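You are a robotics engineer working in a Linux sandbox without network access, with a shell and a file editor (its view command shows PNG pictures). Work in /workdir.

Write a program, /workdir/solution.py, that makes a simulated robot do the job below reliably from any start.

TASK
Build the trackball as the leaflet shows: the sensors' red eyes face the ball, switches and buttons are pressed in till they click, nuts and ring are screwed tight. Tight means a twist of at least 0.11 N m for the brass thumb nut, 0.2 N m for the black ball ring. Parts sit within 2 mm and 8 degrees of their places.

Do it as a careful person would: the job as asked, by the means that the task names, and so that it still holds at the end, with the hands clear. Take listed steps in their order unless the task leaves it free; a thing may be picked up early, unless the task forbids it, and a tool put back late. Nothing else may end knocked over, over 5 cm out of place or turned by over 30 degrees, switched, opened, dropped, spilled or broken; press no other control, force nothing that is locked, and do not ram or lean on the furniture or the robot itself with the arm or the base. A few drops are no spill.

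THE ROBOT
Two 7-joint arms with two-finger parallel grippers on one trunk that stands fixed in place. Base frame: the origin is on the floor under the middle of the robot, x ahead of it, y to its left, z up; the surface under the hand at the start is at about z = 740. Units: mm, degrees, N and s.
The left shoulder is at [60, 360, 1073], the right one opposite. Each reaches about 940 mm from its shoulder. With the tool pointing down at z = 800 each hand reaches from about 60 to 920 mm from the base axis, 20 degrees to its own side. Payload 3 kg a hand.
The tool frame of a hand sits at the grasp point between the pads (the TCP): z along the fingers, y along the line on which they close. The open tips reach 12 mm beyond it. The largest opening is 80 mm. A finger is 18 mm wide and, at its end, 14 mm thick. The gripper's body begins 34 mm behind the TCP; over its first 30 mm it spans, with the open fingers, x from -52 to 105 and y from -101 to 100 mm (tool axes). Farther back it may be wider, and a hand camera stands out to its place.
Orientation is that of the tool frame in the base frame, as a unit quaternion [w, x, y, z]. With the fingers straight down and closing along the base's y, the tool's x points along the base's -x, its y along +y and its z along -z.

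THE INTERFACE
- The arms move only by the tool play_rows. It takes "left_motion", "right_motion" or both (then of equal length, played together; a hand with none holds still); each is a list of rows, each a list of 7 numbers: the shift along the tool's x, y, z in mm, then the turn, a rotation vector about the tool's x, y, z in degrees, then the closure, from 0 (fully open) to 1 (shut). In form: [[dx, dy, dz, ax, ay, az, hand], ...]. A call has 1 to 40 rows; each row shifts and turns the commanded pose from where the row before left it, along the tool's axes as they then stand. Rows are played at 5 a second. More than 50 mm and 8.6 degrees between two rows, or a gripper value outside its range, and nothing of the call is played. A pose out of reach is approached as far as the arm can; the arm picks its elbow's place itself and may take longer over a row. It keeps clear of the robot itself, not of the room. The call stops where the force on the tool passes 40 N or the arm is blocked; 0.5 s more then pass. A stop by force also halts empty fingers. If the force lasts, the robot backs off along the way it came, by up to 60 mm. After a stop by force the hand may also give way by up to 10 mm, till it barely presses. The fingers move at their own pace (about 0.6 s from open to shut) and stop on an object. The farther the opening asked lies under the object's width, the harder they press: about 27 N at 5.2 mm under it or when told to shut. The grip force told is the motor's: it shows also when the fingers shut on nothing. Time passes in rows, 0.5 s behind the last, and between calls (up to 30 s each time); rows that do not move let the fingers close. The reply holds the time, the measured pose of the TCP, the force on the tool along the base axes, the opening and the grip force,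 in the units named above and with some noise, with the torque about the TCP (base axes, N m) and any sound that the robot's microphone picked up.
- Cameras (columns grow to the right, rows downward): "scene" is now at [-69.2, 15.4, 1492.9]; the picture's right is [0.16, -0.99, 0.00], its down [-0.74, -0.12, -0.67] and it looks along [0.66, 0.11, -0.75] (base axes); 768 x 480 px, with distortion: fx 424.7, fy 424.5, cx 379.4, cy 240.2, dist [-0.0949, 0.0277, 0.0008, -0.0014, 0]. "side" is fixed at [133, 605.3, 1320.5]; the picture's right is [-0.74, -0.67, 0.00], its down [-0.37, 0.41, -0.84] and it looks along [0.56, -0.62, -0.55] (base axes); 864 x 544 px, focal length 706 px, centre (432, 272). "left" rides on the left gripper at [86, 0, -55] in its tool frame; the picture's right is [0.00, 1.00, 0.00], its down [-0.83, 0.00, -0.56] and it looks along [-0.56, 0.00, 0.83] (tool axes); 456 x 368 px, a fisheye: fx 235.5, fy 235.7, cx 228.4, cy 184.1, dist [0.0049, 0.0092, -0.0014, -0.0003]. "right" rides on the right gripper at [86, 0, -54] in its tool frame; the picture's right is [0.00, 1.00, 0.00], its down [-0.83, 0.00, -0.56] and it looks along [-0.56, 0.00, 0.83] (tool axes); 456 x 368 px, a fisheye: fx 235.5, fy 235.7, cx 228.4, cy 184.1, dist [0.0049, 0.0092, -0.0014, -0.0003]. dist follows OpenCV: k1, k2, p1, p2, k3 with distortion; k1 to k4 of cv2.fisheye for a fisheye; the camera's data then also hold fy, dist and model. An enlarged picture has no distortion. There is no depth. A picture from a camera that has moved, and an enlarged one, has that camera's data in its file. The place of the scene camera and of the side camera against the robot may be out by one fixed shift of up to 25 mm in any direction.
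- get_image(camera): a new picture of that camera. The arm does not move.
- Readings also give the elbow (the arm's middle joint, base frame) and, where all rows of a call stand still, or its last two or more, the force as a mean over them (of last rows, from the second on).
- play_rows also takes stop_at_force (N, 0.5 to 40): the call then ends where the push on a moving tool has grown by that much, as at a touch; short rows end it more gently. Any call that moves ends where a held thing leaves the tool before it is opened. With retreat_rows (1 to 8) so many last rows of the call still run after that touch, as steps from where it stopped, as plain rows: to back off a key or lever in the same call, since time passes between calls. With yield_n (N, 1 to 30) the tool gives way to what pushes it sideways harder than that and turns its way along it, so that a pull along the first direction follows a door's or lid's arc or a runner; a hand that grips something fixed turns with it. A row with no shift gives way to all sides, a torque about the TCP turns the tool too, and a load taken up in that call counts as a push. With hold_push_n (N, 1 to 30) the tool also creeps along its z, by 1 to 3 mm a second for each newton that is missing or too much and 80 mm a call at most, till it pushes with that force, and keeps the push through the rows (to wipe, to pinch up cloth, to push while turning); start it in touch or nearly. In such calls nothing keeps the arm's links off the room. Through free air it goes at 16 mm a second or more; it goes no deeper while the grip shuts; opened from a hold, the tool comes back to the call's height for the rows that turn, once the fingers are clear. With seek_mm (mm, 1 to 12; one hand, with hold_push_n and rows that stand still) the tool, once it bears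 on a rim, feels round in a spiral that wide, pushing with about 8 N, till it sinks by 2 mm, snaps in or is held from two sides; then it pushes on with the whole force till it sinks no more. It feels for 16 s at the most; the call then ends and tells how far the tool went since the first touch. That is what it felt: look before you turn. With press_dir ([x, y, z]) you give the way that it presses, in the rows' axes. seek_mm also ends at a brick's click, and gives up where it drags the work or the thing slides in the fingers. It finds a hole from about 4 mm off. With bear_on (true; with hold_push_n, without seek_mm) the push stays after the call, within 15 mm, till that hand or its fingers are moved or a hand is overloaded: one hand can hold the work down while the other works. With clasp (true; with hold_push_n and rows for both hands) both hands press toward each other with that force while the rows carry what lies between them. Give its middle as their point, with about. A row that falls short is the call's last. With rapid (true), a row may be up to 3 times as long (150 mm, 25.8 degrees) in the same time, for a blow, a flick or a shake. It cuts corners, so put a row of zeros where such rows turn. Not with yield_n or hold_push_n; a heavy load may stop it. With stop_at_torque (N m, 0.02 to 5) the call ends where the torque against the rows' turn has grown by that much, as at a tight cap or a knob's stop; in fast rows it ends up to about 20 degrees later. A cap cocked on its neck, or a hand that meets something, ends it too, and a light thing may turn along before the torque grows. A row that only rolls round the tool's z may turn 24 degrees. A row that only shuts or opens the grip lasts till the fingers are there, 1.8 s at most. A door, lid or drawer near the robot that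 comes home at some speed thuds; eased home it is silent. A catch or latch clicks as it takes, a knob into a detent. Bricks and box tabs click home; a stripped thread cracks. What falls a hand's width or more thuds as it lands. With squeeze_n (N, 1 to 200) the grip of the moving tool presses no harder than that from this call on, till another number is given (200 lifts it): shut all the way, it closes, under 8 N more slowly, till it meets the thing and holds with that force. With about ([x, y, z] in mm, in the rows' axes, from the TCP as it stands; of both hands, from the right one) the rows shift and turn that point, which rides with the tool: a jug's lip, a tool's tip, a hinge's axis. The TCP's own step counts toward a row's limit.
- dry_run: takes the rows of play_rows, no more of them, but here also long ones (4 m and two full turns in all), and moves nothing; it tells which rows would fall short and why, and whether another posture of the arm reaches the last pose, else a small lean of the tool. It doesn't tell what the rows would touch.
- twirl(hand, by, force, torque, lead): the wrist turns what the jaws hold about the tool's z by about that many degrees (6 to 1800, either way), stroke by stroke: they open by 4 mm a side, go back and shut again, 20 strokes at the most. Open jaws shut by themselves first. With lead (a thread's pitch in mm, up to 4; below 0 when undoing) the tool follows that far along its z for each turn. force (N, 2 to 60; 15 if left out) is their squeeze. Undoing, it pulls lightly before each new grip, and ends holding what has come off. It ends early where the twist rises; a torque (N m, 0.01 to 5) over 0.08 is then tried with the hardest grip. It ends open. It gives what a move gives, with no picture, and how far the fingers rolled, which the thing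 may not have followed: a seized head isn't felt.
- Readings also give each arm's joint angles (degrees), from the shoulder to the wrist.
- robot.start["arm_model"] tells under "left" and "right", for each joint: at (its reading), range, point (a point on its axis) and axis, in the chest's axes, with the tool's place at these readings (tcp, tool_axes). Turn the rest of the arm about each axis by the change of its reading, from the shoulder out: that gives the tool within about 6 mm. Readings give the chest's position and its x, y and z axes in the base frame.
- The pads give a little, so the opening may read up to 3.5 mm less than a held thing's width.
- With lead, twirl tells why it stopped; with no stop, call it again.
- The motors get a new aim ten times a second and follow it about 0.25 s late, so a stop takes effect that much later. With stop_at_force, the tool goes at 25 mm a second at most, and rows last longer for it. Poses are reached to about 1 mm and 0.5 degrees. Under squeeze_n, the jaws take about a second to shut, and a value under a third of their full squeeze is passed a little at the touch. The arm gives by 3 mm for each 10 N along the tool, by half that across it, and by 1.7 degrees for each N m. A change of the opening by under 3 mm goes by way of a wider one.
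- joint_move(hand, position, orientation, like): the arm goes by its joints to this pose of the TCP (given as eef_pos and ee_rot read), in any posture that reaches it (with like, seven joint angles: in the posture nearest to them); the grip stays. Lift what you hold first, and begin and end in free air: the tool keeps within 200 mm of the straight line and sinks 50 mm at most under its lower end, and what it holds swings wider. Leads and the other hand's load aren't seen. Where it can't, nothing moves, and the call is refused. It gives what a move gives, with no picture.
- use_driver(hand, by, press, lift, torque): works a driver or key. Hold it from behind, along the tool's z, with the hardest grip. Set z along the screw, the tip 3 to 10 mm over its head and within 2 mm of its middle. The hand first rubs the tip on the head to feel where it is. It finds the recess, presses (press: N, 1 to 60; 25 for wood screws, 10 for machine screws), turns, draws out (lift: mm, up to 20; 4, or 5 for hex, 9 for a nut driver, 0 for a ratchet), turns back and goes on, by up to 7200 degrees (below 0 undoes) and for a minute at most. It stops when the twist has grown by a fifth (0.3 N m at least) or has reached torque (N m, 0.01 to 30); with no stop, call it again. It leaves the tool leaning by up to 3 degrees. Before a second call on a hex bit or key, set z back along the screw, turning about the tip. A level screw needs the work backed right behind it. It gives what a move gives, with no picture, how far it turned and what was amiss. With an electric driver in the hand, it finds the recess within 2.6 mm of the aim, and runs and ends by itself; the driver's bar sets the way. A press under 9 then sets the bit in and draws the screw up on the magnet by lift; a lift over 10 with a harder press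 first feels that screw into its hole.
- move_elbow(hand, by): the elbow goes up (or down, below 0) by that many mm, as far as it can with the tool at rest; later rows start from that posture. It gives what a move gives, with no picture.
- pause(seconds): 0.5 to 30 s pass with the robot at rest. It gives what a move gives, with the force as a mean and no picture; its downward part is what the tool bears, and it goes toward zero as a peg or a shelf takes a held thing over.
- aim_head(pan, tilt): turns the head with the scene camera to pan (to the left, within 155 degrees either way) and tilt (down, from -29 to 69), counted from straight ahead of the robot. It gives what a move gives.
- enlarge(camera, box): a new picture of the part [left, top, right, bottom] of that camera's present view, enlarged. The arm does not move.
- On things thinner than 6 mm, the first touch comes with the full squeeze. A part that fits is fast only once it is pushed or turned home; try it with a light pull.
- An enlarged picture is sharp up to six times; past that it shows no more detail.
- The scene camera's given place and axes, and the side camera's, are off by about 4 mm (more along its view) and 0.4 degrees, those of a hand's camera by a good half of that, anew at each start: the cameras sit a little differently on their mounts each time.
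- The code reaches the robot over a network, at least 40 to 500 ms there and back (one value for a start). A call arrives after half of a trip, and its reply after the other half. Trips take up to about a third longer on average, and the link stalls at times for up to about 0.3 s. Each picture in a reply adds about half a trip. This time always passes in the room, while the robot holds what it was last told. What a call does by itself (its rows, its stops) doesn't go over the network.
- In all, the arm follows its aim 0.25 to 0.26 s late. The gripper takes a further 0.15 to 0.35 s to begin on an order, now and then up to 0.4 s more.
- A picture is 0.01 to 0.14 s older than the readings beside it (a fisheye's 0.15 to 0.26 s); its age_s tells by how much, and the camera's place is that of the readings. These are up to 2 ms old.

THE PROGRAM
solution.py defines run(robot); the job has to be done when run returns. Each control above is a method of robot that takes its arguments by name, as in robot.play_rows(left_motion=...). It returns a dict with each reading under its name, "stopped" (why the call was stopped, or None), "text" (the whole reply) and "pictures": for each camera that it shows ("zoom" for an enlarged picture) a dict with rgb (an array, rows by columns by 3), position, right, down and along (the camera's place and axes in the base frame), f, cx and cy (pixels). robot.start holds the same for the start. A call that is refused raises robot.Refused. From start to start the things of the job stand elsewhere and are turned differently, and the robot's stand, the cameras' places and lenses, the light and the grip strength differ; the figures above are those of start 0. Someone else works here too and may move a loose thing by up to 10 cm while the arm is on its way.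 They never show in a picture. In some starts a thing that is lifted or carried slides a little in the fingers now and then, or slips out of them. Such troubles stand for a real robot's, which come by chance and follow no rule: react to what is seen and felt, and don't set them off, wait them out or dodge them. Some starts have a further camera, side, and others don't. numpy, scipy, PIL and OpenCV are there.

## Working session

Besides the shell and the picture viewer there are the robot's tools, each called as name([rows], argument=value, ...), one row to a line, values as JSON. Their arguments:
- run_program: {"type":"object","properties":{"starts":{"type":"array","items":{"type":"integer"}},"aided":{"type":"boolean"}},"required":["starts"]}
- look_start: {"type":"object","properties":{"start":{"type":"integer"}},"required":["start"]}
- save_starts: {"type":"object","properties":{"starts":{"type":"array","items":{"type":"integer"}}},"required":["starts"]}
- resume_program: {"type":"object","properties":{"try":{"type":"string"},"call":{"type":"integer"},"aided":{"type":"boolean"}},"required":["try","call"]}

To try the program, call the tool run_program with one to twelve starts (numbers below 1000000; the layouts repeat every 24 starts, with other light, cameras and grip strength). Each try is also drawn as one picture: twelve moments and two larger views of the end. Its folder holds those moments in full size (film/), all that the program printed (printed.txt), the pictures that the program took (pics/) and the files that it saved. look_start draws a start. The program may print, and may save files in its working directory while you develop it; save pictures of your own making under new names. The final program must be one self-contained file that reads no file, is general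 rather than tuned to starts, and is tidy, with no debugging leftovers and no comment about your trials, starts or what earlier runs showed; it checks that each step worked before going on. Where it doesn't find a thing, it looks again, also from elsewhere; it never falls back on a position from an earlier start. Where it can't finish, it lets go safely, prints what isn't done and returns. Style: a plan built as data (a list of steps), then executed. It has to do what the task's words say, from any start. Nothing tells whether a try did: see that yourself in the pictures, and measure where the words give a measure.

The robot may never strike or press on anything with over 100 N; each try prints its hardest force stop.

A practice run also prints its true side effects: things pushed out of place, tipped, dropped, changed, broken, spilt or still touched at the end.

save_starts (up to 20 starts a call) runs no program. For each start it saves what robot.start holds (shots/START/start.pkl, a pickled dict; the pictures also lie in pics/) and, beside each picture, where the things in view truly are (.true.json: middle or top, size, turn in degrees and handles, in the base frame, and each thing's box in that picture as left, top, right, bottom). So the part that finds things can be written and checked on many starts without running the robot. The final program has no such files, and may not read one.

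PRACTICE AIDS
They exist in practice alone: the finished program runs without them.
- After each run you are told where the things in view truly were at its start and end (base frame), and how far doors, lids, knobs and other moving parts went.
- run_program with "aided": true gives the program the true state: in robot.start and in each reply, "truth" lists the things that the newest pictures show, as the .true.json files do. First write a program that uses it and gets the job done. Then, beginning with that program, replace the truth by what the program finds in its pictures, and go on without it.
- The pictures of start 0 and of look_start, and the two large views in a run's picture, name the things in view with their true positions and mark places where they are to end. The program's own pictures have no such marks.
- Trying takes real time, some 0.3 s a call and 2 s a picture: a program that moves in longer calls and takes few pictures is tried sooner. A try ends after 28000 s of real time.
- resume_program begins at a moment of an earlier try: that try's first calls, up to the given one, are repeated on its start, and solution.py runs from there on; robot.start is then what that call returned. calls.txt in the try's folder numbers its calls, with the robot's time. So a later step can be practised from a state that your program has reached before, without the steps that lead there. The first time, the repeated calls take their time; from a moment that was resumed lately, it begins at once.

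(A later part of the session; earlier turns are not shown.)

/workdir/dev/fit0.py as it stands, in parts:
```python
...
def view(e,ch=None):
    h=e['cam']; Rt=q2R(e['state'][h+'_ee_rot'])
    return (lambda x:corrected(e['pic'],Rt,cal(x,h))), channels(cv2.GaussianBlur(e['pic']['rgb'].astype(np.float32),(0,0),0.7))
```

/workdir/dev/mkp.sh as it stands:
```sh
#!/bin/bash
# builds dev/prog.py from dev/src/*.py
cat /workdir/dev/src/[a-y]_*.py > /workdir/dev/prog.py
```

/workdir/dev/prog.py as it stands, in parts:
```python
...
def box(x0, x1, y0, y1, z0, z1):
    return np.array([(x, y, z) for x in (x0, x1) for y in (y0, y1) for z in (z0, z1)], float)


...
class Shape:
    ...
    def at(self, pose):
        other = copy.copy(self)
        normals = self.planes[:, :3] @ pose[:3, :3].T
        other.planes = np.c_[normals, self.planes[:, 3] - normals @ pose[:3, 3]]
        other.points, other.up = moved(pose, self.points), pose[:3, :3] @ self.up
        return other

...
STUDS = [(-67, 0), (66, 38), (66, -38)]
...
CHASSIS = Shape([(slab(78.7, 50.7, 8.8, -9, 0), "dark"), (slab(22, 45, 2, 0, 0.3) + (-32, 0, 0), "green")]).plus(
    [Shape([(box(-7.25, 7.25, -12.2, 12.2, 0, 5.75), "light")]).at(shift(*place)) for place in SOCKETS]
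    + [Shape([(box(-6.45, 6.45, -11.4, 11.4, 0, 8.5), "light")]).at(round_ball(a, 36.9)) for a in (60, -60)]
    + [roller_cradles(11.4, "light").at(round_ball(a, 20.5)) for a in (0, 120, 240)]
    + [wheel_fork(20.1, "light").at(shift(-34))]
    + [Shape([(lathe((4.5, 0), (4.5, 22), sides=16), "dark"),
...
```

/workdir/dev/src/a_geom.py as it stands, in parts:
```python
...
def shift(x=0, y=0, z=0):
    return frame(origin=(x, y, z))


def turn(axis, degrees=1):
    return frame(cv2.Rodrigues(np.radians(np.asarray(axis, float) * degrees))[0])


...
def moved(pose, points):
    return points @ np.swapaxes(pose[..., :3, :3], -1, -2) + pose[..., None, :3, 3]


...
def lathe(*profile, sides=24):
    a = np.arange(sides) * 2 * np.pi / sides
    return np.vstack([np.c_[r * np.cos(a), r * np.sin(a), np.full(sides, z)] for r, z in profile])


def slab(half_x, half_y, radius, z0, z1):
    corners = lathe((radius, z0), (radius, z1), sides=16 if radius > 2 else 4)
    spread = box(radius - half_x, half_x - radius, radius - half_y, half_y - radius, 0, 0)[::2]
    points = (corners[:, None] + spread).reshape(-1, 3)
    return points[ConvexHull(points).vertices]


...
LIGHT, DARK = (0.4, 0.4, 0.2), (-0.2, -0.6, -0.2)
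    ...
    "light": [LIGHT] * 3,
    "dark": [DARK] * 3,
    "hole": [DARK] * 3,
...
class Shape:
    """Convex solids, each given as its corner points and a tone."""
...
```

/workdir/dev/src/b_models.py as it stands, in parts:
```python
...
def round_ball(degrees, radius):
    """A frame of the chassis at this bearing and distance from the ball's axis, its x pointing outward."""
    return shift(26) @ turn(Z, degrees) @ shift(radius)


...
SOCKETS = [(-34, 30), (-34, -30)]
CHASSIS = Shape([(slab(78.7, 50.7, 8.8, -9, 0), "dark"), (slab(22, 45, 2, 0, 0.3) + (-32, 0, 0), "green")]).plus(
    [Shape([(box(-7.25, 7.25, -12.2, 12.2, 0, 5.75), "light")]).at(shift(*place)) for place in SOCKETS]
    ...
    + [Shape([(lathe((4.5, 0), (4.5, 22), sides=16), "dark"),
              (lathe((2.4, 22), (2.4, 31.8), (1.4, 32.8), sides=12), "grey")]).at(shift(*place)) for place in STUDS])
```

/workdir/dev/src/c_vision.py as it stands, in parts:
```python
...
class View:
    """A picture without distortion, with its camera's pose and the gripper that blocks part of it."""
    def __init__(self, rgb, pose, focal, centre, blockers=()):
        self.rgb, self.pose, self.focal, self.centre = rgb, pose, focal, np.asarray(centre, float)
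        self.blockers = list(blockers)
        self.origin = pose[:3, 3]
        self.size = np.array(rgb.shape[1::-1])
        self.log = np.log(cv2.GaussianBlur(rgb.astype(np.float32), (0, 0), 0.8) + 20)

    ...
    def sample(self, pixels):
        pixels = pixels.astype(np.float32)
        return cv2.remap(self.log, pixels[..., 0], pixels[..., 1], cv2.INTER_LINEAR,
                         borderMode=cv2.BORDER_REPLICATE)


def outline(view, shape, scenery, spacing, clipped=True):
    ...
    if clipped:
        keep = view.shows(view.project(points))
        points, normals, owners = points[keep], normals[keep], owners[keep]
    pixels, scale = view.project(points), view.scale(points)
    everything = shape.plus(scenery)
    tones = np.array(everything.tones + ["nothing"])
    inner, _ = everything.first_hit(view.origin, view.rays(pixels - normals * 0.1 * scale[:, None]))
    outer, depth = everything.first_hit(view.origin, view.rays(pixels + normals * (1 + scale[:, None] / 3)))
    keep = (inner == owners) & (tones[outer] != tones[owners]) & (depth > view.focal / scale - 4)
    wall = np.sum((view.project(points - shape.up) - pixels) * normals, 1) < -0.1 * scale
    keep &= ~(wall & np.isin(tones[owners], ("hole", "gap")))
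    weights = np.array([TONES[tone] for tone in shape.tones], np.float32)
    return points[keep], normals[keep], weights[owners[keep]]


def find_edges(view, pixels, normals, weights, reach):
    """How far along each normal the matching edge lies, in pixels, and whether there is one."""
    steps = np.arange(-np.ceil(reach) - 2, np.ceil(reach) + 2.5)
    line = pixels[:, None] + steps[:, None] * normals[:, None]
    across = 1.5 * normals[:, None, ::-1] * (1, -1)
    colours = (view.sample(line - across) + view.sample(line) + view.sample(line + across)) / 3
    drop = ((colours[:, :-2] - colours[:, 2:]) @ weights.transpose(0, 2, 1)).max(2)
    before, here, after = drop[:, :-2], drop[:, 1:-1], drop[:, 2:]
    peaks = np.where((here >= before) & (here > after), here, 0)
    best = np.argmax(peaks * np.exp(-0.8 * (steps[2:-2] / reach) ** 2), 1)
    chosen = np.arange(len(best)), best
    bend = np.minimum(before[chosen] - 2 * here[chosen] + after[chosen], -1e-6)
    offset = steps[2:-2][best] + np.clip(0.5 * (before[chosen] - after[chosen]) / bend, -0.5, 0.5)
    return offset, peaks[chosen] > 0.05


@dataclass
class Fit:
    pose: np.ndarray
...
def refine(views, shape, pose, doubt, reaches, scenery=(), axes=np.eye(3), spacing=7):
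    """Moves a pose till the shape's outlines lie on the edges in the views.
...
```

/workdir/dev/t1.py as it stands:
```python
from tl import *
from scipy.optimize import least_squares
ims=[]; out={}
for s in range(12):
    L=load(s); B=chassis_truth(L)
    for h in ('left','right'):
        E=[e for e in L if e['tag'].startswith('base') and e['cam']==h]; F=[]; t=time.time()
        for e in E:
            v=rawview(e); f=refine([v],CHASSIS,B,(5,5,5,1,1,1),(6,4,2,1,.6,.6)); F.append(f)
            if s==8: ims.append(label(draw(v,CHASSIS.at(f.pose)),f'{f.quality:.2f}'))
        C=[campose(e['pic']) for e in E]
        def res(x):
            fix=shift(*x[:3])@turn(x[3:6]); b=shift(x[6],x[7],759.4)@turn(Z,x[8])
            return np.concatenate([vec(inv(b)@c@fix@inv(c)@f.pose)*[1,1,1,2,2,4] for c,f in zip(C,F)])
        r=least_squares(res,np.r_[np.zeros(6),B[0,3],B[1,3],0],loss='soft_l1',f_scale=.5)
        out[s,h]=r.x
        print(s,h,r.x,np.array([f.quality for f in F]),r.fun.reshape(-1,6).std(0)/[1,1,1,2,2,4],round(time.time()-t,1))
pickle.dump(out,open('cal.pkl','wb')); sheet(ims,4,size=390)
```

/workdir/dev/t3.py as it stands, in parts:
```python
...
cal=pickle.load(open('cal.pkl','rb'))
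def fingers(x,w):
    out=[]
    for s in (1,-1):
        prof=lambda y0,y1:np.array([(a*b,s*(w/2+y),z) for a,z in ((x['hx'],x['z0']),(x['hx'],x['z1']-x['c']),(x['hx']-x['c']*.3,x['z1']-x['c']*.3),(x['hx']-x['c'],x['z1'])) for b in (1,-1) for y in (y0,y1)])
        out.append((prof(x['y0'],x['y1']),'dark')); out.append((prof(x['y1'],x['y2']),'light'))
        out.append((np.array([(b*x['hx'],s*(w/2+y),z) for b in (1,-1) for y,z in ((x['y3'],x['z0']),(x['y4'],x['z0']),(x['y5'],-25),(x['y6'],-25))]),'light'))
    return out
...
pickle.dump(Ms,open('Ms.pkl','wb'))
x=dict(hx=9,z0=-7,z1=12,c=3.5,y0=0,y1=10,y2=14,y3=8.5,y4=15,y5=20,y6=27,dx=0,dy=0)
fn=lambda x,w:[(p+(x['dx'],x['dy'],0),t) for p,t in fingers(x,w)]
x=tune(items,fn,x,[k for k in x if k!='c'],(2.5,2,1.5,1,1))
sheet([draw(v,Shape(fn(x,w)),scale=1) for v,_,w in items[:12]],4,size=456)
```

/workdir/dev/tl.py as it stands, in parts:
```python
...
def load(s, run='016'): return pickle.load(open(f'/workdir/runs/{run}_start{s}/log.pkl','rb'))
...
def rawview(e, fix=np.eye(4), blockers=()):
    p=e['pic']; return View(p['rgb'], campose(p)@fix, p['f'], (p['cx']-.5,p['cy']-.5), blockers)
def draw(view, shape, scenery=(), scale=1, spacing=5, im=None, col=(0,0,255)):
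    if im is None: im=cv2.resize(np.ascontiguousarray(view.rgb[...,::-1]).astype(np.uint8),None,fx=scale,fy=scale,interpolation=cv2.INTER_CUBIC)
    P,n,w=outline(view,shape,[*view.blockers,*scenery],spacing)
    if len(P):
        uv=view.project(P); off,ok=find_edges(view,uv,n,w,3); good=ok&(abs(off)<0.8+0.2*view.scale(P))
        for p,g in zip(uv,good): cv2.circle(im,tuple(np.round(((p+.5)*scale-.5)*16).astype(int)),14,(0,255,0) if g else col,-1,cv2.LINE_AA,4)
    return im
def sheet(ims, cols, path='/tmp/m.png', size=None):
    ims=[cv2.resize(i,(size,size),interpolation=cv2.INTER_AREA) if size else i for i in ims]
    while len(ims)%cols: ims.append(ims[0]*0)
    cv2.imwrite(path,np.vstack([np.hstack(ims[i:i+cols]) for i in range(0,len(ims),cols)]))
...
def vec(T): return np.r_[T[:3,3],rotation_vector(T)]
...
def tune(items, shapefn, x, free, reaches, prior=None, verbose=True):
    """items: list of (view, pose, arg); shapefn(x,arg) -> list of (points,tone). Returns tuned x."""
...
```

View /tmp/m.png

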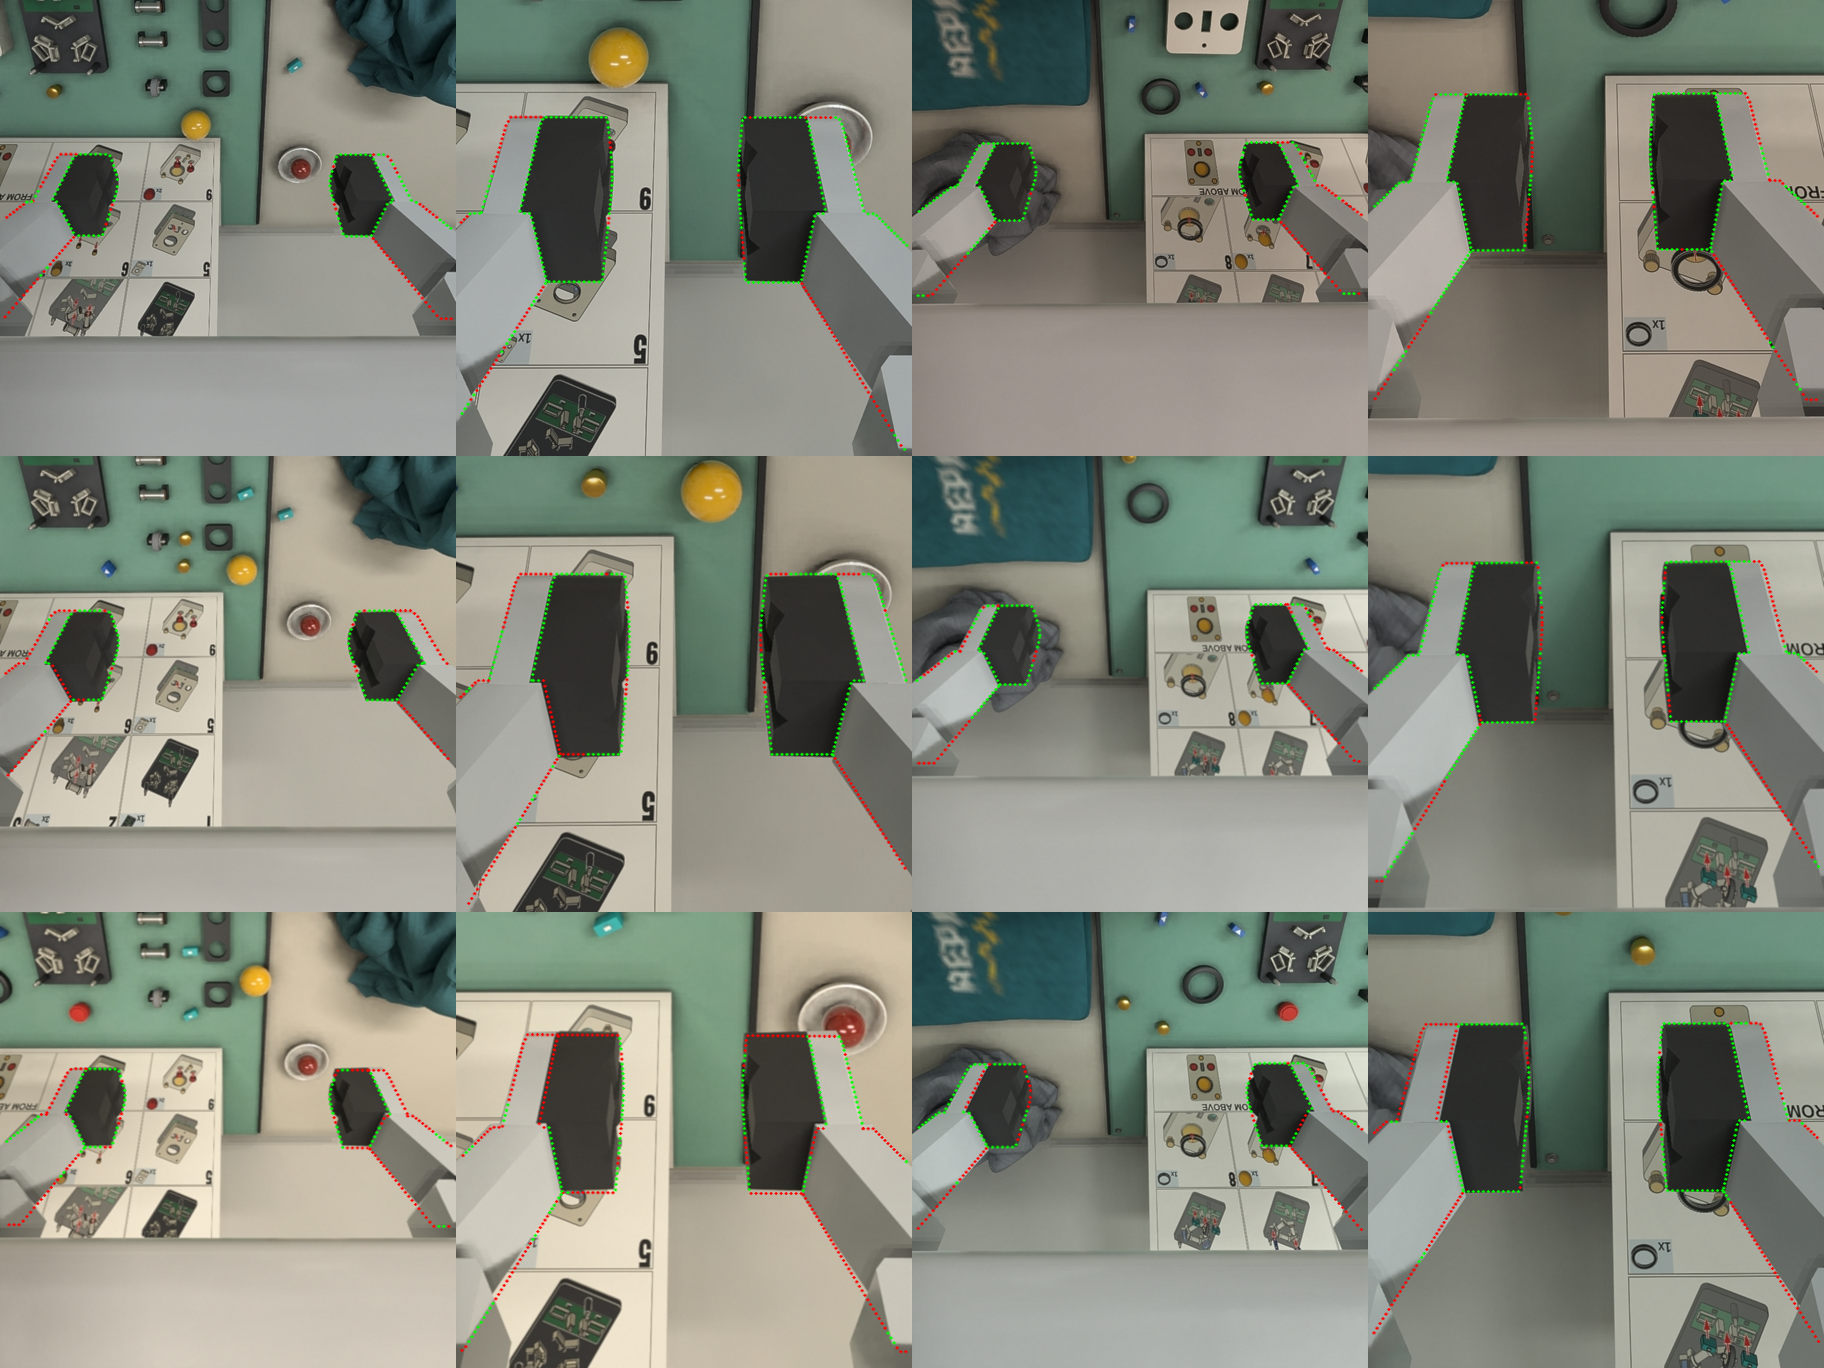

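```bash
cd /workdir/dev; cat > t4.py <<'E'
from tl import *
Ms=pickle.load(open('Ms.pkl','rb'))
def fingers(x,w):
    out=[]
    for s in (1,-1):
        prof=lambda y0,y1:np.array([(a*b,s*(w/2+y),z) for a,z in ((x['hx'],x['z0']),(x['hx'],x['z1']-x['c']),(x['hx']-x['c']*.3,x['z1']-x['c']*.3),(x['hx']-x['c'],x['z1'])) for b in (1,-1) for y in (y0,y1)])
        out.append((prof(x['y0'],x['y1']),'dark')); out.append((prof(x['y1'],x['y2']),'unseen'))
        out.append((np.array([(b*x['hx'],s*(w/2+y),z) for b in (1,-1) for y,z in ((x['y3'],x['z0']),(x['y4'],x['z0']),(x['y5'],-25),(x['y6'],-25))]),'unseen'))
    return [(p+(x['dx'],0,0),t) for p,t in out]
x={'hx': 8.61, 'z0': -5.64, 'z1': 11.51, 'y0': 0.11, 'y1': 9.49, 'y2': 14.42, 'y3': 8.08, 'y4': 15.76, 'y5': 17.34, 'y6': 29.44, 'dx': 0.55, 'c':3.5}
D=[]
for s in range(12):
    L=load(s)
    for h in ('left','right'):
        N,M=Ms[s,h]; row=[]
        for e in L:
            if e['cam']==h and e['tag'] in('fingers70','fingers60'):
                p=e['pic']; v=View(p['rgb'],N,p['f'],(p['cx']-.5,p['cy']-.5)); S=Shape(fingers(x,e['state'][h+'_width']))
                f=refine([v],S.at(inv(N)),N,(2.5,2.5,5,.15,.15,.2),(6,4,3,2,1,.6,.6),axes=N[:3,:3],spacing=4)
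                Mf=N@inv(f.pose)@N
                row.append(np.r_[vec(Mf@inv(M)),f.quality])
        row=np.array(row); D.append(row); print(s,h,row.mean(0),row.std(0)[:3])
D=np.vstack(D); print(D.mean(0),D.std(0))
E
python t4.py
```

```text
0 left [ 0.11 -0.15 -0.15 -0.04  0.2   0.14  0.9 ] [0.06 0.01 0.04]
0 right [ 0.45  0.02 -0.23  0.13  0.19 -0.1   0.86] [0.02 0.01 0.02]
1 left [ 0.28  0.04  0.12 -0.01  0.21  0.02  0.89] [0.03 0.01 0.03]
1 right [ 0.04  0.21 -0.02  0.12  0.42 -0.3   0.89] [0.1  0.02 0.04]
2 left [-0.2   0.09 -0.41 -0.08  0.27  0.3   0.86] [0.04 0.01 0.03]
2 right [ 0.32 -0.38 -0.13  0.1   0.32 -0.11  0.86] [0.06 0.02 0.03]
3 left [-0.02 -0.1  -0.2  -0.08  0.36 -0.06  0.89] [0.09 0.01 0.08]
3 right [ 0.7  -0.24 -0.34  0.01  0.38  0.16  0.9 ] [0.1  0.02 0.08]
4 left [-0.05 -0.35  0.04 -0.04  0.45  0.17  0.88] [0.25 0.   0.18]
4 right [ 0.46 -0.08  0.09  0.03  0.35  0.04  0.88] [0.06 0.02 0.04]
5 left [ 0.13 -0.13 -0.3  -0.11  0.38  0.23  0.89] [0.03 0.01 0.01]
5 right [ 0.52 -0.06 -0.1  -0.03  0.37 -0.14  0.88] [0.06 0.03 0.04]
6 left [ 0.25 -0.03 -0.34 -0.04  0.41  0.11  0.89] [0.03 0.01 0.03]
6 right [ 0.19  0.42 -0.06 -0.02  0.21 -0.14  0.9 ] [0.14 0.03 0.1 ]
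7 left [ 0.14  0.03 -0.11 -0.04  0.29  0.12  0.89] [0.04 0.01 0.03]
7 right [-0.09  0.07 -0.32 -0.02  0.35  0.1   0.88] [0.01 0.03 0.02]
8 left [-0.11 -0.07  0.06 -0.01  0.18  0.08  0.88] [0.03 0.   0.01]
8 right [ 0.42 -0.28  0.03  0.02  0.33 -0.11  0.86] [0.03 0.02 0.03]
9 left [ 0.13 -0.09 -0.32  0.03 -0.02 -0.11  0.9 ] [0.01 0.01 0.03]
9 right [ 0.34  0.49 -0.47 -0.17  0.26  0.34  0.88] [0.01 0.03 0.03]
10 left [ 0.06 -0.13 -0.07  0.06  0.26 -0.12  0.89] [0.17 0.   0.11]
10 right [ 0.3   0.25 -0.58 -0.04  0.32 -0.18  0.82] [0.05 0.03 0.1 ]
11 left [ 0.07  0.12 -0.05 -0.06  0.45 -0.    0.9 ] [0.08 0.01 0.06]
11 right [ 0.01 -0.19 -0.28  0.05  0.28 -0.02  0.85] [0.12 0.02 0.1 ]
[ 0.18 -0.02 -0.17 -0.01  0.3   0.02  0.88] [0.24 0.21 0.19 0.07 0.1  0.16 0.03]
```

```bash
cd /workdir/dev; python - <<'E'
import re
s=open('src/c_vision.py').read()
a=s.index('def find_edges'); b=s.index('@dataclass\nclass Fit')
s=s[:a]+'''def find_edges(view, pixels, normals, weights, reach):
    """How far along each normal the matching edge lies, in pixels, and whether there is one."""
    steps = np.arange(-np.ceil(reach) - 3, np.ceil(reach) + 3.5)
    line = pixels[:, None] + steps[:, None] * normals[:, None]
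    across = 1.5 * normals[:, None, ::-1] * (1, -1)
    colours = (view.sample(line - across) + view.sample(line) + view.sample(line + across)) / 3
    weights = weights.transpose(0, 2, 1)
    drop = (np.log(colours[:, 1:-3] / colours[:, 3:-1]) @ weights).max(2)
    here = drop[:, 1:-1]
    peaks = np.where((here >= drop[:, :-2]) & (here > drop[:, 2:]), here, 0)
    best = np.argmax(peaks * np.exp(-0.8 * (steps[3:-3] / reach) ** 2), 1)
    near = colours[np.arange(len(best))[:, None], best[:, None] + np.arange(7)]
    slope = (((near[:, :-2] - near[:, 2:]) / near[:, 3:4]) @ weights).max(2).clip(1e-4) ** 3
    offset = steps[3:-3][best] + slope @ np.arange(-2, 3) / slope.sum(1)
    return offset, peaks[np.arange(len(best)), best] > 0.05


'''+s[b:]
s=s.replace("self.log = np.log(cv2.GaussianBlur(rgb.astype(np.float32), (0, 0), 0.8) + 20)","self.smooth = cv2.GaussianBlur(rgb.astype(np.float32), (0, 0), 0.8) + 20").replace("cv2.remap(self.log,","cv2.remap(self.smooth,")
open('src/c_vision.py','w').write(s)
E
./mkp.sh; python t1.py | cut -c1-150 | awk 'NR%3==1'; python -c "
import pickle,numpy as np
c=np.array(list(pickle.load(open('cal.pkl','rb')).values())); print(c.mean(0).round(2), c.std(0).round(2))"
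```

```text
0 left [  1.64  -0.97   1.25  -0.11  -0.05   0.09 633.18  20.35  -0.02] [0.89 0.84 0.81 0.86 0.88] [0.17 0.11 0.16 0.06 0.06 0.04] 0.4
1 right [ -0.08  -0.35  -1.33  -0.34  -0.04   0.31 633.3   19.52  -0.35] [0.84 0.78 0.8  0.87 0.76] [0.15 0.09 0.24 0.07 0.07 0.03] 0.3
3 left [  0.99   0.3   -3.63  -0.3   -0.09   0.09 633.01 -79.73  -0.05] [0.94 0.87 0.84 0.88 0.89] [0.32 0.14 0.21 0.05 0.06 0.03] 0.4
4 right [  0.59   3.7   -2.45  -0.32   0.03   0.02 633.46  20.53   0.08] [0.85 0.78 0.81 0.88 0.78] [0.28 0.24 0.15 0.07 0.06 0.03] 0.4
6 left [ -0.21   0.61  -2.    -0.35  -0.02   0.06 633.24 -79.78  -0.05] [0.92 0.84 0.84 0.87 0.84] [0.23 0.15 0.19 0.05 0.06 0.03] 0.5
7 right [  0.12  -1.25  -3.95  -0.28  -0.02  -0.05 632.62 120.18   0.08] [0.83 0.76 0.81 0.88 0.76] [0.24 0.19 0.12 0.1  0.09 0.02] 0.3
9 left [  1.99   1.62  -5.53   0.09  -0.07   0.31 683.11 119.89  -0.14] [0.91 0.84 0.84 0.88 0.89] [0.13 0.13 0.34 0.04 0.08 0.01] 0.5
10 right [ -0.77  -0.19  -5.32  -0.27  -0.1   -0.21 632.71 -79.3   -0.13] [0.81 0.7  0.78 0.93 0.77] [0.32 0.22 0.16 0.14 0.09 0.05] 0.3
[ 3.0000e-01  8.0000e-02 -7.4000e-01 -2.3000e-01 -2.0000e-02  6.0000e-02
  6.3722e+02 -1.3090e+01 -3.0000e-02] [1.360e+00 1.510e+00 3.770e+00 1.100e-01 6.000e-02 1.500e-01 1.387e+01
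 7.437e+01 1.200e-01]
```

```bash
cd /workdir/dev; python - <<'E'
s=open('t3.py').read()
s=s.replace("'light'))","'unseen'))").replace("dx=0,dy=0)","dx=0,dy=0,rot=0)").replace("fn=lambda x,w:[(p+(x['dx'],x['dy'],0),t)","fn=lambda x,w:[(moved(turn(Y,x['rot']),p)+(x['dx'],x['dy'],0),t)").replace("[k for k in x if k!='c']","['hx','z0','z1','y0','y1','y3','dx','dy','rot']").replace("y5=20,y6=27","y5=17.3,y6=29.4").replace("y4=15,","y4=15.8,")
open('t3.py','w').write(s)
E
python t3.py
cat > t5.py <<'E'
from tl import *
Ms=pickle.load(open('Ms.pkl','rb')); cal=pickle.load(open('cal.pkl','rb'))
def chassis(x,arg):
    S=[(slab(x['bx'],x['by'],x['br'],-x['bh'],0),'dark'),(slab(x['pcx'],x['pcy'],2.1,x['pz']-.3,x['pz'])+(x['pcu'],0,0),'green')]
    for sg in (1,-1):
        S.append((box(-x['sx'],x['sx'],-x['sy'],x['sy'],0,x['sh'])+(-34,sg*30,0),'light'))
        S.append((box(-x['fx'],x['fx'],sg*x['f0'],sg*x['f1'],0,x['fh'])+(-34,0,0),'light'))
        S.append((moved(round_ball(sg*60,x['kr']),box(-x['kx'],x['kx'],-x['ky'],x['ky'],0,x['kh'])),'light'))
        for a in (0,120,240):
            T=round_ball(a,x['rr']); rx=x['rx']
            for b in (box(-rx,rx,17.6,x['q1'],0,x['rh']),box(x['r0'],rx,x['q0'],x['q1'],0,x['rh']),box(-rx,-x['r0'],x['q0'],x['q1'],0,x['rh']),box(-rx,rx,x['q0'],x['q1'],0,x['rf'])): S.append((moved(T,b*(1,sg,1)),'light'))
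    for u,v in STUDS:
        S.append((lathe((x['pr'],0),(x['pr'],x['ph']),sides=16)+(u,v,0),'dark')); S.append((lathe((x['tr'],x['ph']),(x['tr'],x['th']-1),(x['tr']-1,x['th']),sides=12)+(u,v,0),'grey'))
    return S
x=dict(bx=78.7,by=50.7,br=8.8,bh=9,pcx=22,pcy=45,pz=.3,pcu=-32,sx=7.25,sy=12.2,sh=5.75,fx=5.45,f0=6,f1=14.1,fh=20.1,kr=36.9,kx=6.45,ky=11.4,kh=8.5,rr=20.5,rx=9.9,r0=7.7,q0=11.7,q1=18.9,rh=11.4,rf=2.6,pr=4.5,ph=22,tr=2.4,th=32.8)
items=[]
for s in (0,3,7,8):
    for e in load(s):
        if e['tag'][:4]=='base':
            c=cal[s,e['cam']]; v=rawview(e,shift(*c[:3])@turn(c[3:6])); f=refine([v],CHASSIS,shift(c[6],c[7],759.4),(2,2,2,.01,.01,1),(1,.6)); items.append((v,f.pose,None))
x=tune(items,chassis,x,list(x),(1.5,1,.7))
sheet([draw(v,Shape(chassis(x,0)).at(T),scale=2) for v,T,_ in items[-4:]],2)
E
python t5.py
```

```text
2.5 5801 med 0.191 {'hx': 8.51, 'z0': -5.72, 'z1': 11.74, 'y0': 0.14, 'y1': 9.62, 'y3': 8.5, 'dx': 0.26, 'dy': -0.01, 'rot': -0.17}
2 5494 med 0.175 {'hx': 8.6, 'z0': -5.58, 'z1': 11.69, 'y0': 0.14, 'y1': 9.61, 'y3': 8.5, 'dx': 0.24, 'dy': -0.0, 'rot': -0.44}
1.5 5460 med 0.174 {'hx': 8.58, 'z0': -5.59, 'z1': 11.69, 'y0': 0.12, 'y1': 9.61, 'y3': 8.5, 'dx': 0.27, 'dy': -0.0, 'rot': -0.6}
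1 5449 med 0.17 {'hx': 8.59, 'z0': -5.6, 'z1': 11.65, 'y0': 0.09, 'y1': 9.6, 'y3': 8.5, 'dx': 0.31, 'dy': -0.01, 'rot': -0.74}
1 5440 med 0.17 {'hx': 8.6, 'z0': -5.59, 'z1': 11.64, 'y0': 0.09, 'y1': 9.6, 'y3': 8.5, 'dx': 0.31, 'dy': -0.01, 'rot': -0.83}
1.5 24993 med 0.102 {'bx': 78.73, 'by': 50.77, 'br': 9.24, 'bh': 9.47, 'pcx': 21.95, 'pcy': 44.94, 'pz': 0.34, 'pcu': -31.98, 'sx': 7.2, 'sy': 12.19, 'sh': 5.98, 'fx': 5.37, 'f0': 6.06, 'f1': 13.95, 'fh': 20.22, 'kr': 36.89, 'kx': 6.42, 'ky': 11.28, 'kh': 8.73, 'rr': 20.48, 'rx': 9.83, 'r0': 7.64, 'q0': 11.66, 'q1': 18.86, 'rh': 11.52, 'rf': 3.72, 'pr': 4.47, 'ph': 22.06, 'tr': 2.48, 'th': 32.43}
1 24480 med 0.098 {'bx': 78.74, 'by': 50.76, 'br': 9.25, 'bh': 9.51, 'pcx': 21.95, 'pcy': 44.94, 'pz': 0.33, 'pcu': -31.98, 'sx': 7.21, 'sy': 12.21, 'sh': 5.94, 'fx': 5.37, 'f0': 6.04, 'f1': 13.97, 'fh': 20.22, 'kr': 36.88, 'kx': 6.43, 'ky': 11.3, 'kh': 8.71, 'rr': 20.48, 'rx': 9.84, 'r0': 7.57, 'q0': 11.61, 'q1': 18.89, 'rh': 11.48, 'rf': 3.6, 'pr': 4.47, 'ph': 22.08, 'tr': 2.49, 'th': 32.42}
0.7 24434 med 0.096 {'bx': 78.74, 'by': 50.75, 'br': 9.24, 'bh': 9.52, 'pcx': 21.95, 'pcy': 44.94, 'pz': 0.33, 'pcu': -31.98, 'sx': 7.23, 'sy': 12.22, 'sh': 5.92, 'fx': 5.38, 'f0': 6.03, 'f1': 13.98, 'fh': 20.22, 'kr': 36.88, 'kx': 6.44, 'ky': 11.33, 'kh': 8.68, 'rr': 20.47, 'rx': 9.85, 'r0': 7.58, 'q0': 11.57, 'q1': 18.91, 'rh': 11.45, 'rf': 3.45, 'pr': 4.47, 'ph': 22.09, 'tr': 2.49, 'th': 32.43}
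```

View /tmp/m.png

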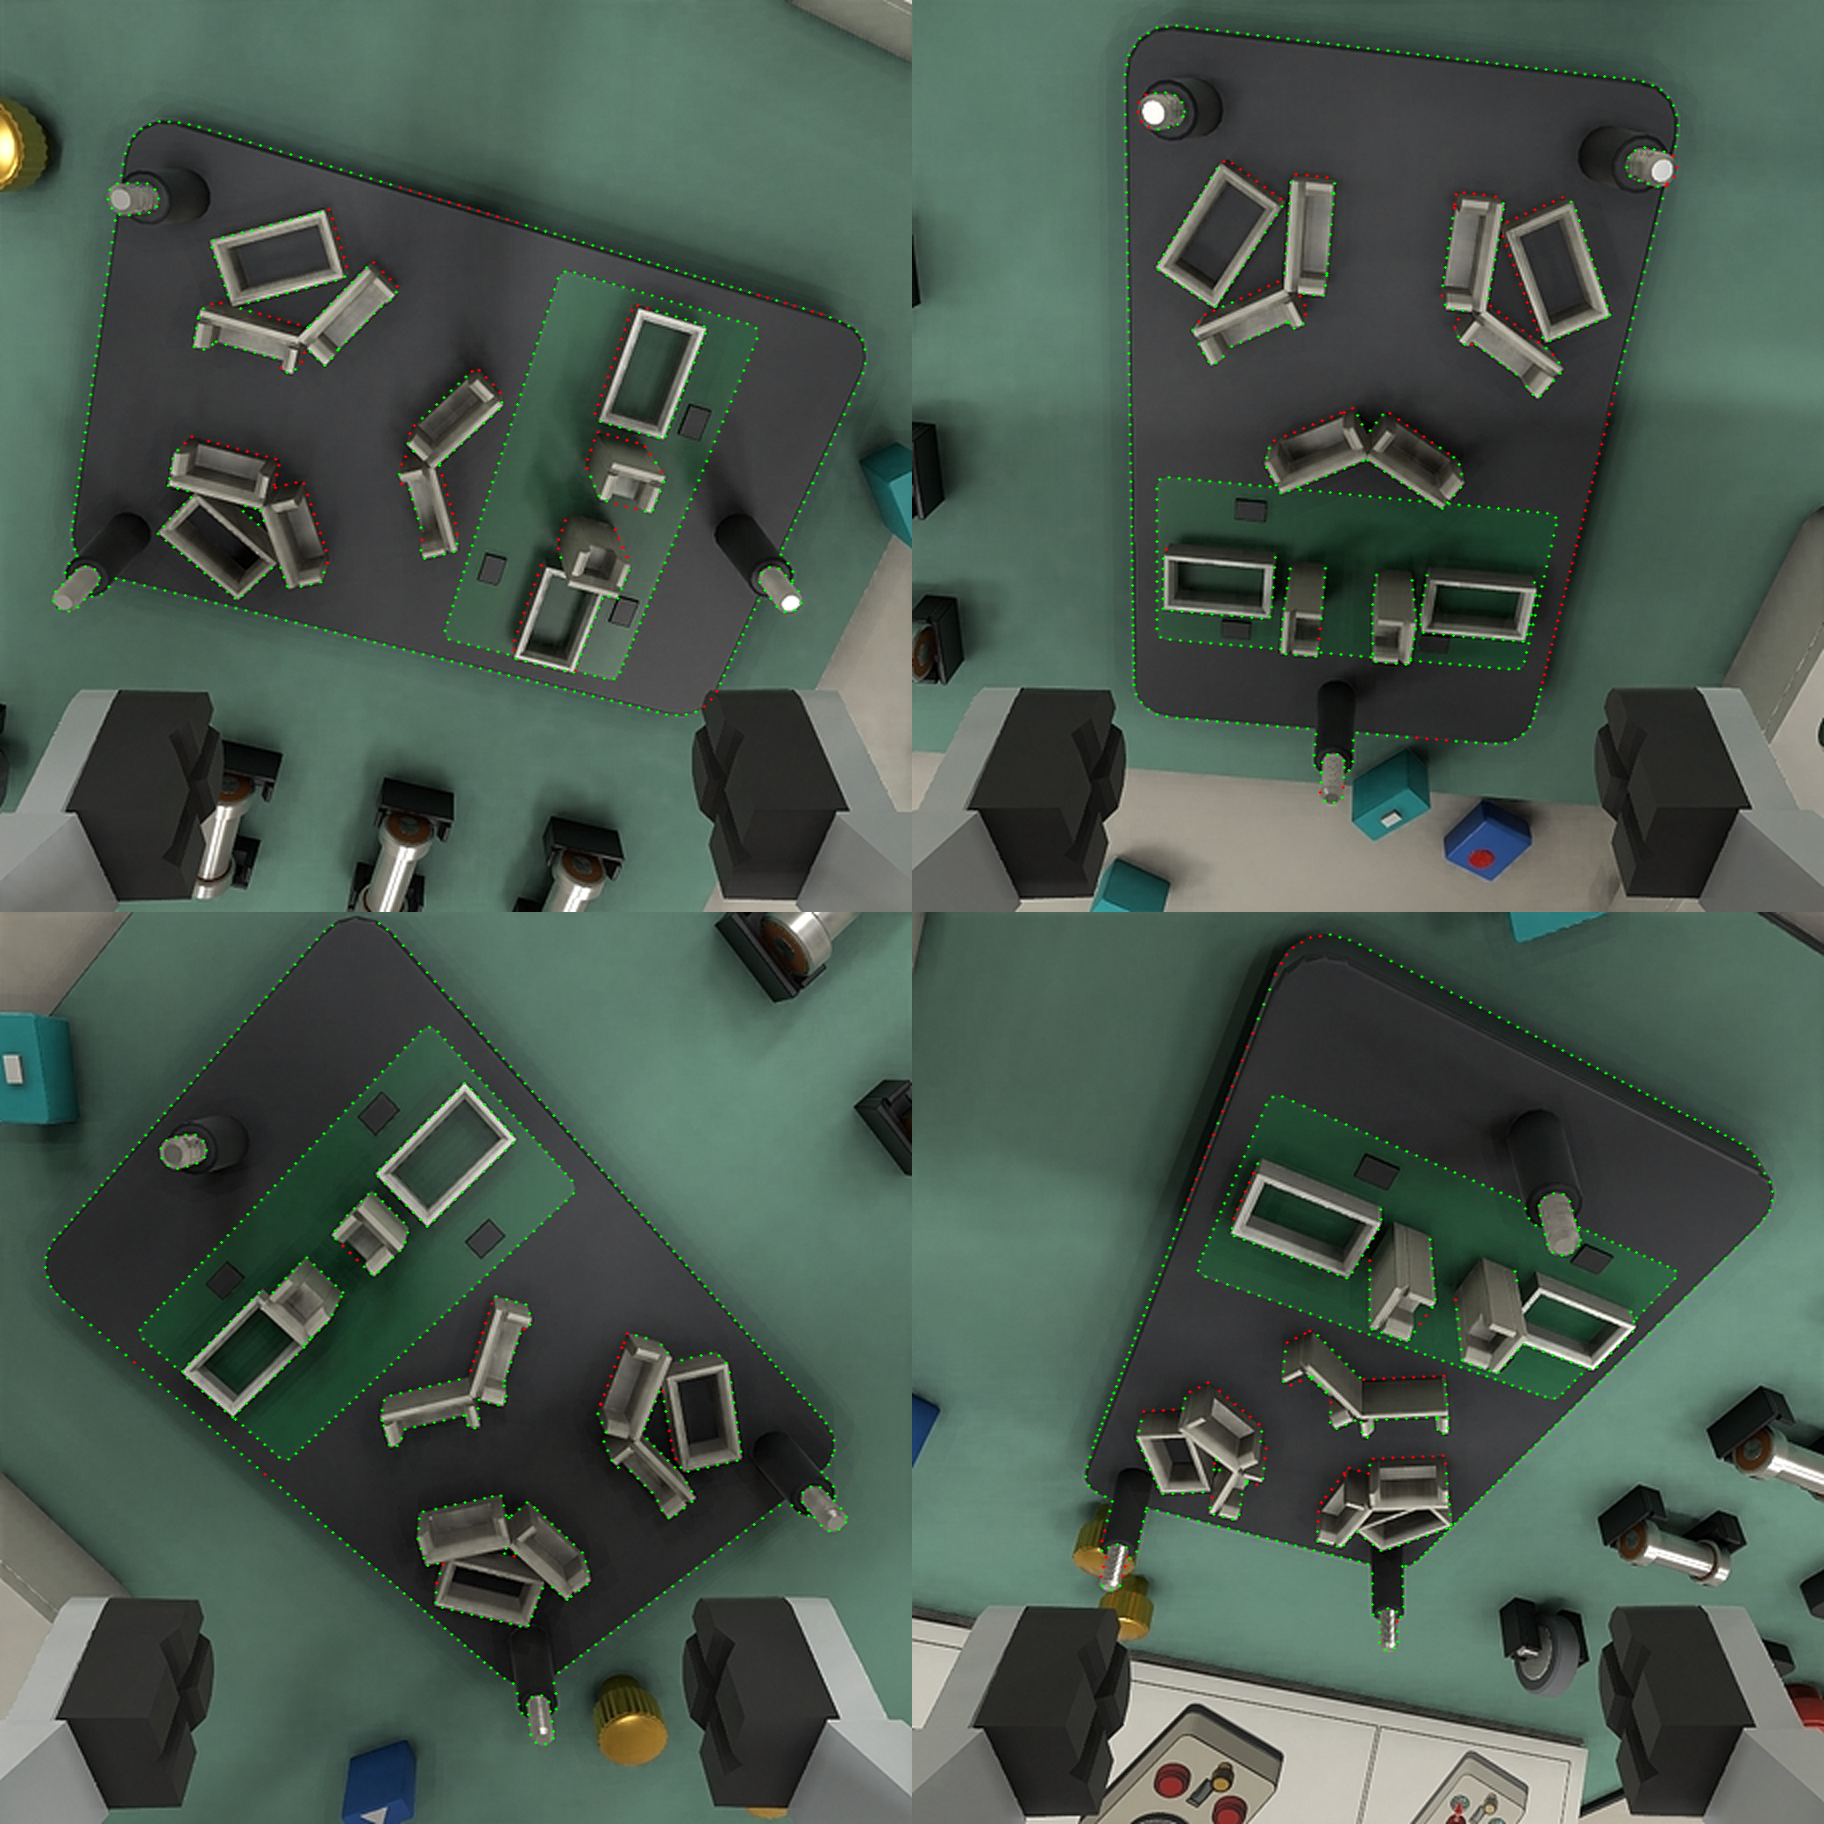

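```bash
cd /workdir/dev; python - <<'E'
s=open('src/c_vision.py').read()
s=s.replace('''    keep = (inner == owners) & (tones[outer] != tones[owners]) & (depth > view.focal / scale - 4)
''','''    drop = depth - view.focal / scale
    keep = (inner == owners) & (tones[outer] != tones[owners]) & (drop > np.where(tones[owners] == "raised", 2, -4))
''')
open('src/c_vision.py','w').write(s)
s=open('src/a_geom.py').read()
s=s.replace('''    "dark": [DARK] * 3,''','''    "raised": [LIGHT] * 3,
    "dark": [DARK] * 3,''')
open('src/a_geom.py','w').write(s)
s=open('src/b_models.py').read()
s=s.replace('"light"','"raised"').replace('78.7, 50.7, 8.8, -9, 0','78.7, 50.7, 9.2, -9.5, 0').replace('5.75','5.8').replace('0, 2.6)','0, 3.4)').replace('14.1','14').replace('5.45','5.4').replace('(2.4, 22), (2.4, 31.8), (1.4, 32.8)','(2.5, 22), (2.5, 31.5), (1.5, 32.5)')
open('src/b_models.py','w').write(s)
E
./mkp.sh; python t1.py | cut -c1-150 | awk 'NR%3==1'; python -c "
import pickle,numpy as np
np.set_printoptions(suppress=True)
c=np.array(list(pickle.load(open('cal.pkl','rb')).values())); print(c.mean(0).round(2), c.std(0).round(2))"; sed -i "s/'light'/'raised'/g" t5.py; python t5.py | tail -1; python t3.py | tail -1
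```

```text
0 left [  1.61  -1.01   1.27  -0.13  -0.03   0.08 633.2   20.34   0.01] [0.89 0.89 0.9  0.91 0.96] [0.14 0.09 0.16 0.04 0.06 0.03] 0.4
1 right [ -0.17  -0.41  -1.27  -0.36  -0.02   0.24 633.29  19.51  -0.27] [0.87 0.86 0.87 0.9  0.84] [0.17 0.1  0.21 0.08 0.07 0.02] 0.4
3 left [  0.93   0.34  -3.65  -0.3   -0.07   0.04 633.01 -79.73  -0.  ] [0.97 0.91 0.91 0.93 0.93] [0.28 0.12 0.18 0.06 0.07 0.03] 0.4
4 right [  0.62   3.66  -2.42  -0.34   0.02   0.02 633.46  20.53   0.08] [0.87 0.88 0.88 0.91 0.84] [0.27 0.23 0.17 0.08 0.06 0.03] 0.5
6 left [ -0.26   0.57  -1.97  -0.37  -0.01   0.03 633.24 -79.78  -0.  ] [0.94 0.91 0.91 0.94 0.92] [0.22 0.14 0.18 0.05 0.06 0.02] 0.4
7 right [  0.25  -1.26  -3.95  -0.28  -0.07  -0.01 632.63 120.19   0.04] [0.88 0.85 0.89 0.89 0.83] [0.23 0.18 0.14 0.11 0.09 0.02] 0.4
9 left [  2.07   1.66  -5.58   0.1   -0.09   0.4  683.13 119.87  -0.22] [0.9  0.89 0.91 0.97 0.95] [0.11 0.1  0.3  0.04 0.09 0.02] 0.4
10 right [ -0.87  -0.23  -5.3   -0.29  -0.07  -0.35 632.72 -79.28   0.  ] [0.85 0.81 0.83 0.97 0.86] [0.28 0.19 0.2  0.14 0.11 0.03] 0.4
[  0.3    0.05  -0.72  -0.24  -0.02   0.05 637.22 -13.08  -0.03] [ 1.38  1.51  3.79  0.12  0.07  0.17 13.87 74.37  0.12]
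0.7 20595 med 0.077 {'bx': 78.73, 'by': 50.75, 'br': 9.28, 'bh': 9.61, 'pcx': 21.95, 'pcy': 44.92, 'pz': 0.33, 'pcu': -31.97, 'sx': 7.3, 'sy': 12.27, 'sh': 5.81, 'fx': 5.4, 'f0': 5.98, 'f1': 14.0, 'fh': 20.17, 'kr': 36.85, 'kx': 6.44, 'ky': 11.33, 'kh': 8.73, 'rr': 20.46, 'rx': 9.9, 'r0': 7.64, 'q0': 11.48, 'q1': 18.98, 'rh': 11.35, 'rf': 3.22, 'pr': 4.46, 'ph': 22.1, 'tr': 2.5, 'th': 32.42}
1 5443 med 0.164 {'hx': 8.6, 'z0': -5.55, 'z1': 11.68, 'y0': 0.1, 'y1': 9.6, 'y3': 8.5, 'dx': 0.29, 'dy': -0.01, 'rot': -0.83}
```

```bash
cd /workdir/dev; python - <<'E'
s=open('t4.py').read()
s=s.replace("x={'hx': 8.61, 'z0': -5.64, 'z1': 11.51, 'y0': 0.11, 'y1': 9.49, 'y2': 14.42, 'y3': 8.08, 'y4': 15.76, 'y5': 17.34, 'y6': 29.44, 'dx': 0.55, 'c':3.5}","x={'hx': 8.6, 'z0': -5.6, 'z1': 11.6, 'y0': 0.1, 'y1': 9.6, 'y2': 14.4, 'y3': 8.1, 'y4': 15.8, 'y5': 17.3, 'y6': 29.4, 'dx': 0, 'c':3.5}")
s=s.replace("row.append(np.r_[vec(Mf@inv(M)),f.quality])","Q=np.array([[0,0,10],[0,0,45],[0,0,90.]]); row.append(np.r_[(moved(Mf@inv(M),Q)-Q).ravel(),f.quality])").replace("; print(s,h,row.mean(0),row.std(0)[:3])","")
open('t4.py','w').write(s)
E
python t4.py
```

```text
[-0.15 -0.02 -0.07 -0.01 -0.02 -0.07  0.18 -0.02 -0.07  0.88] [0.22 0.19 0.17 0.24 0.22 0.17 0.29 0.27 0.17 0.03]
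```

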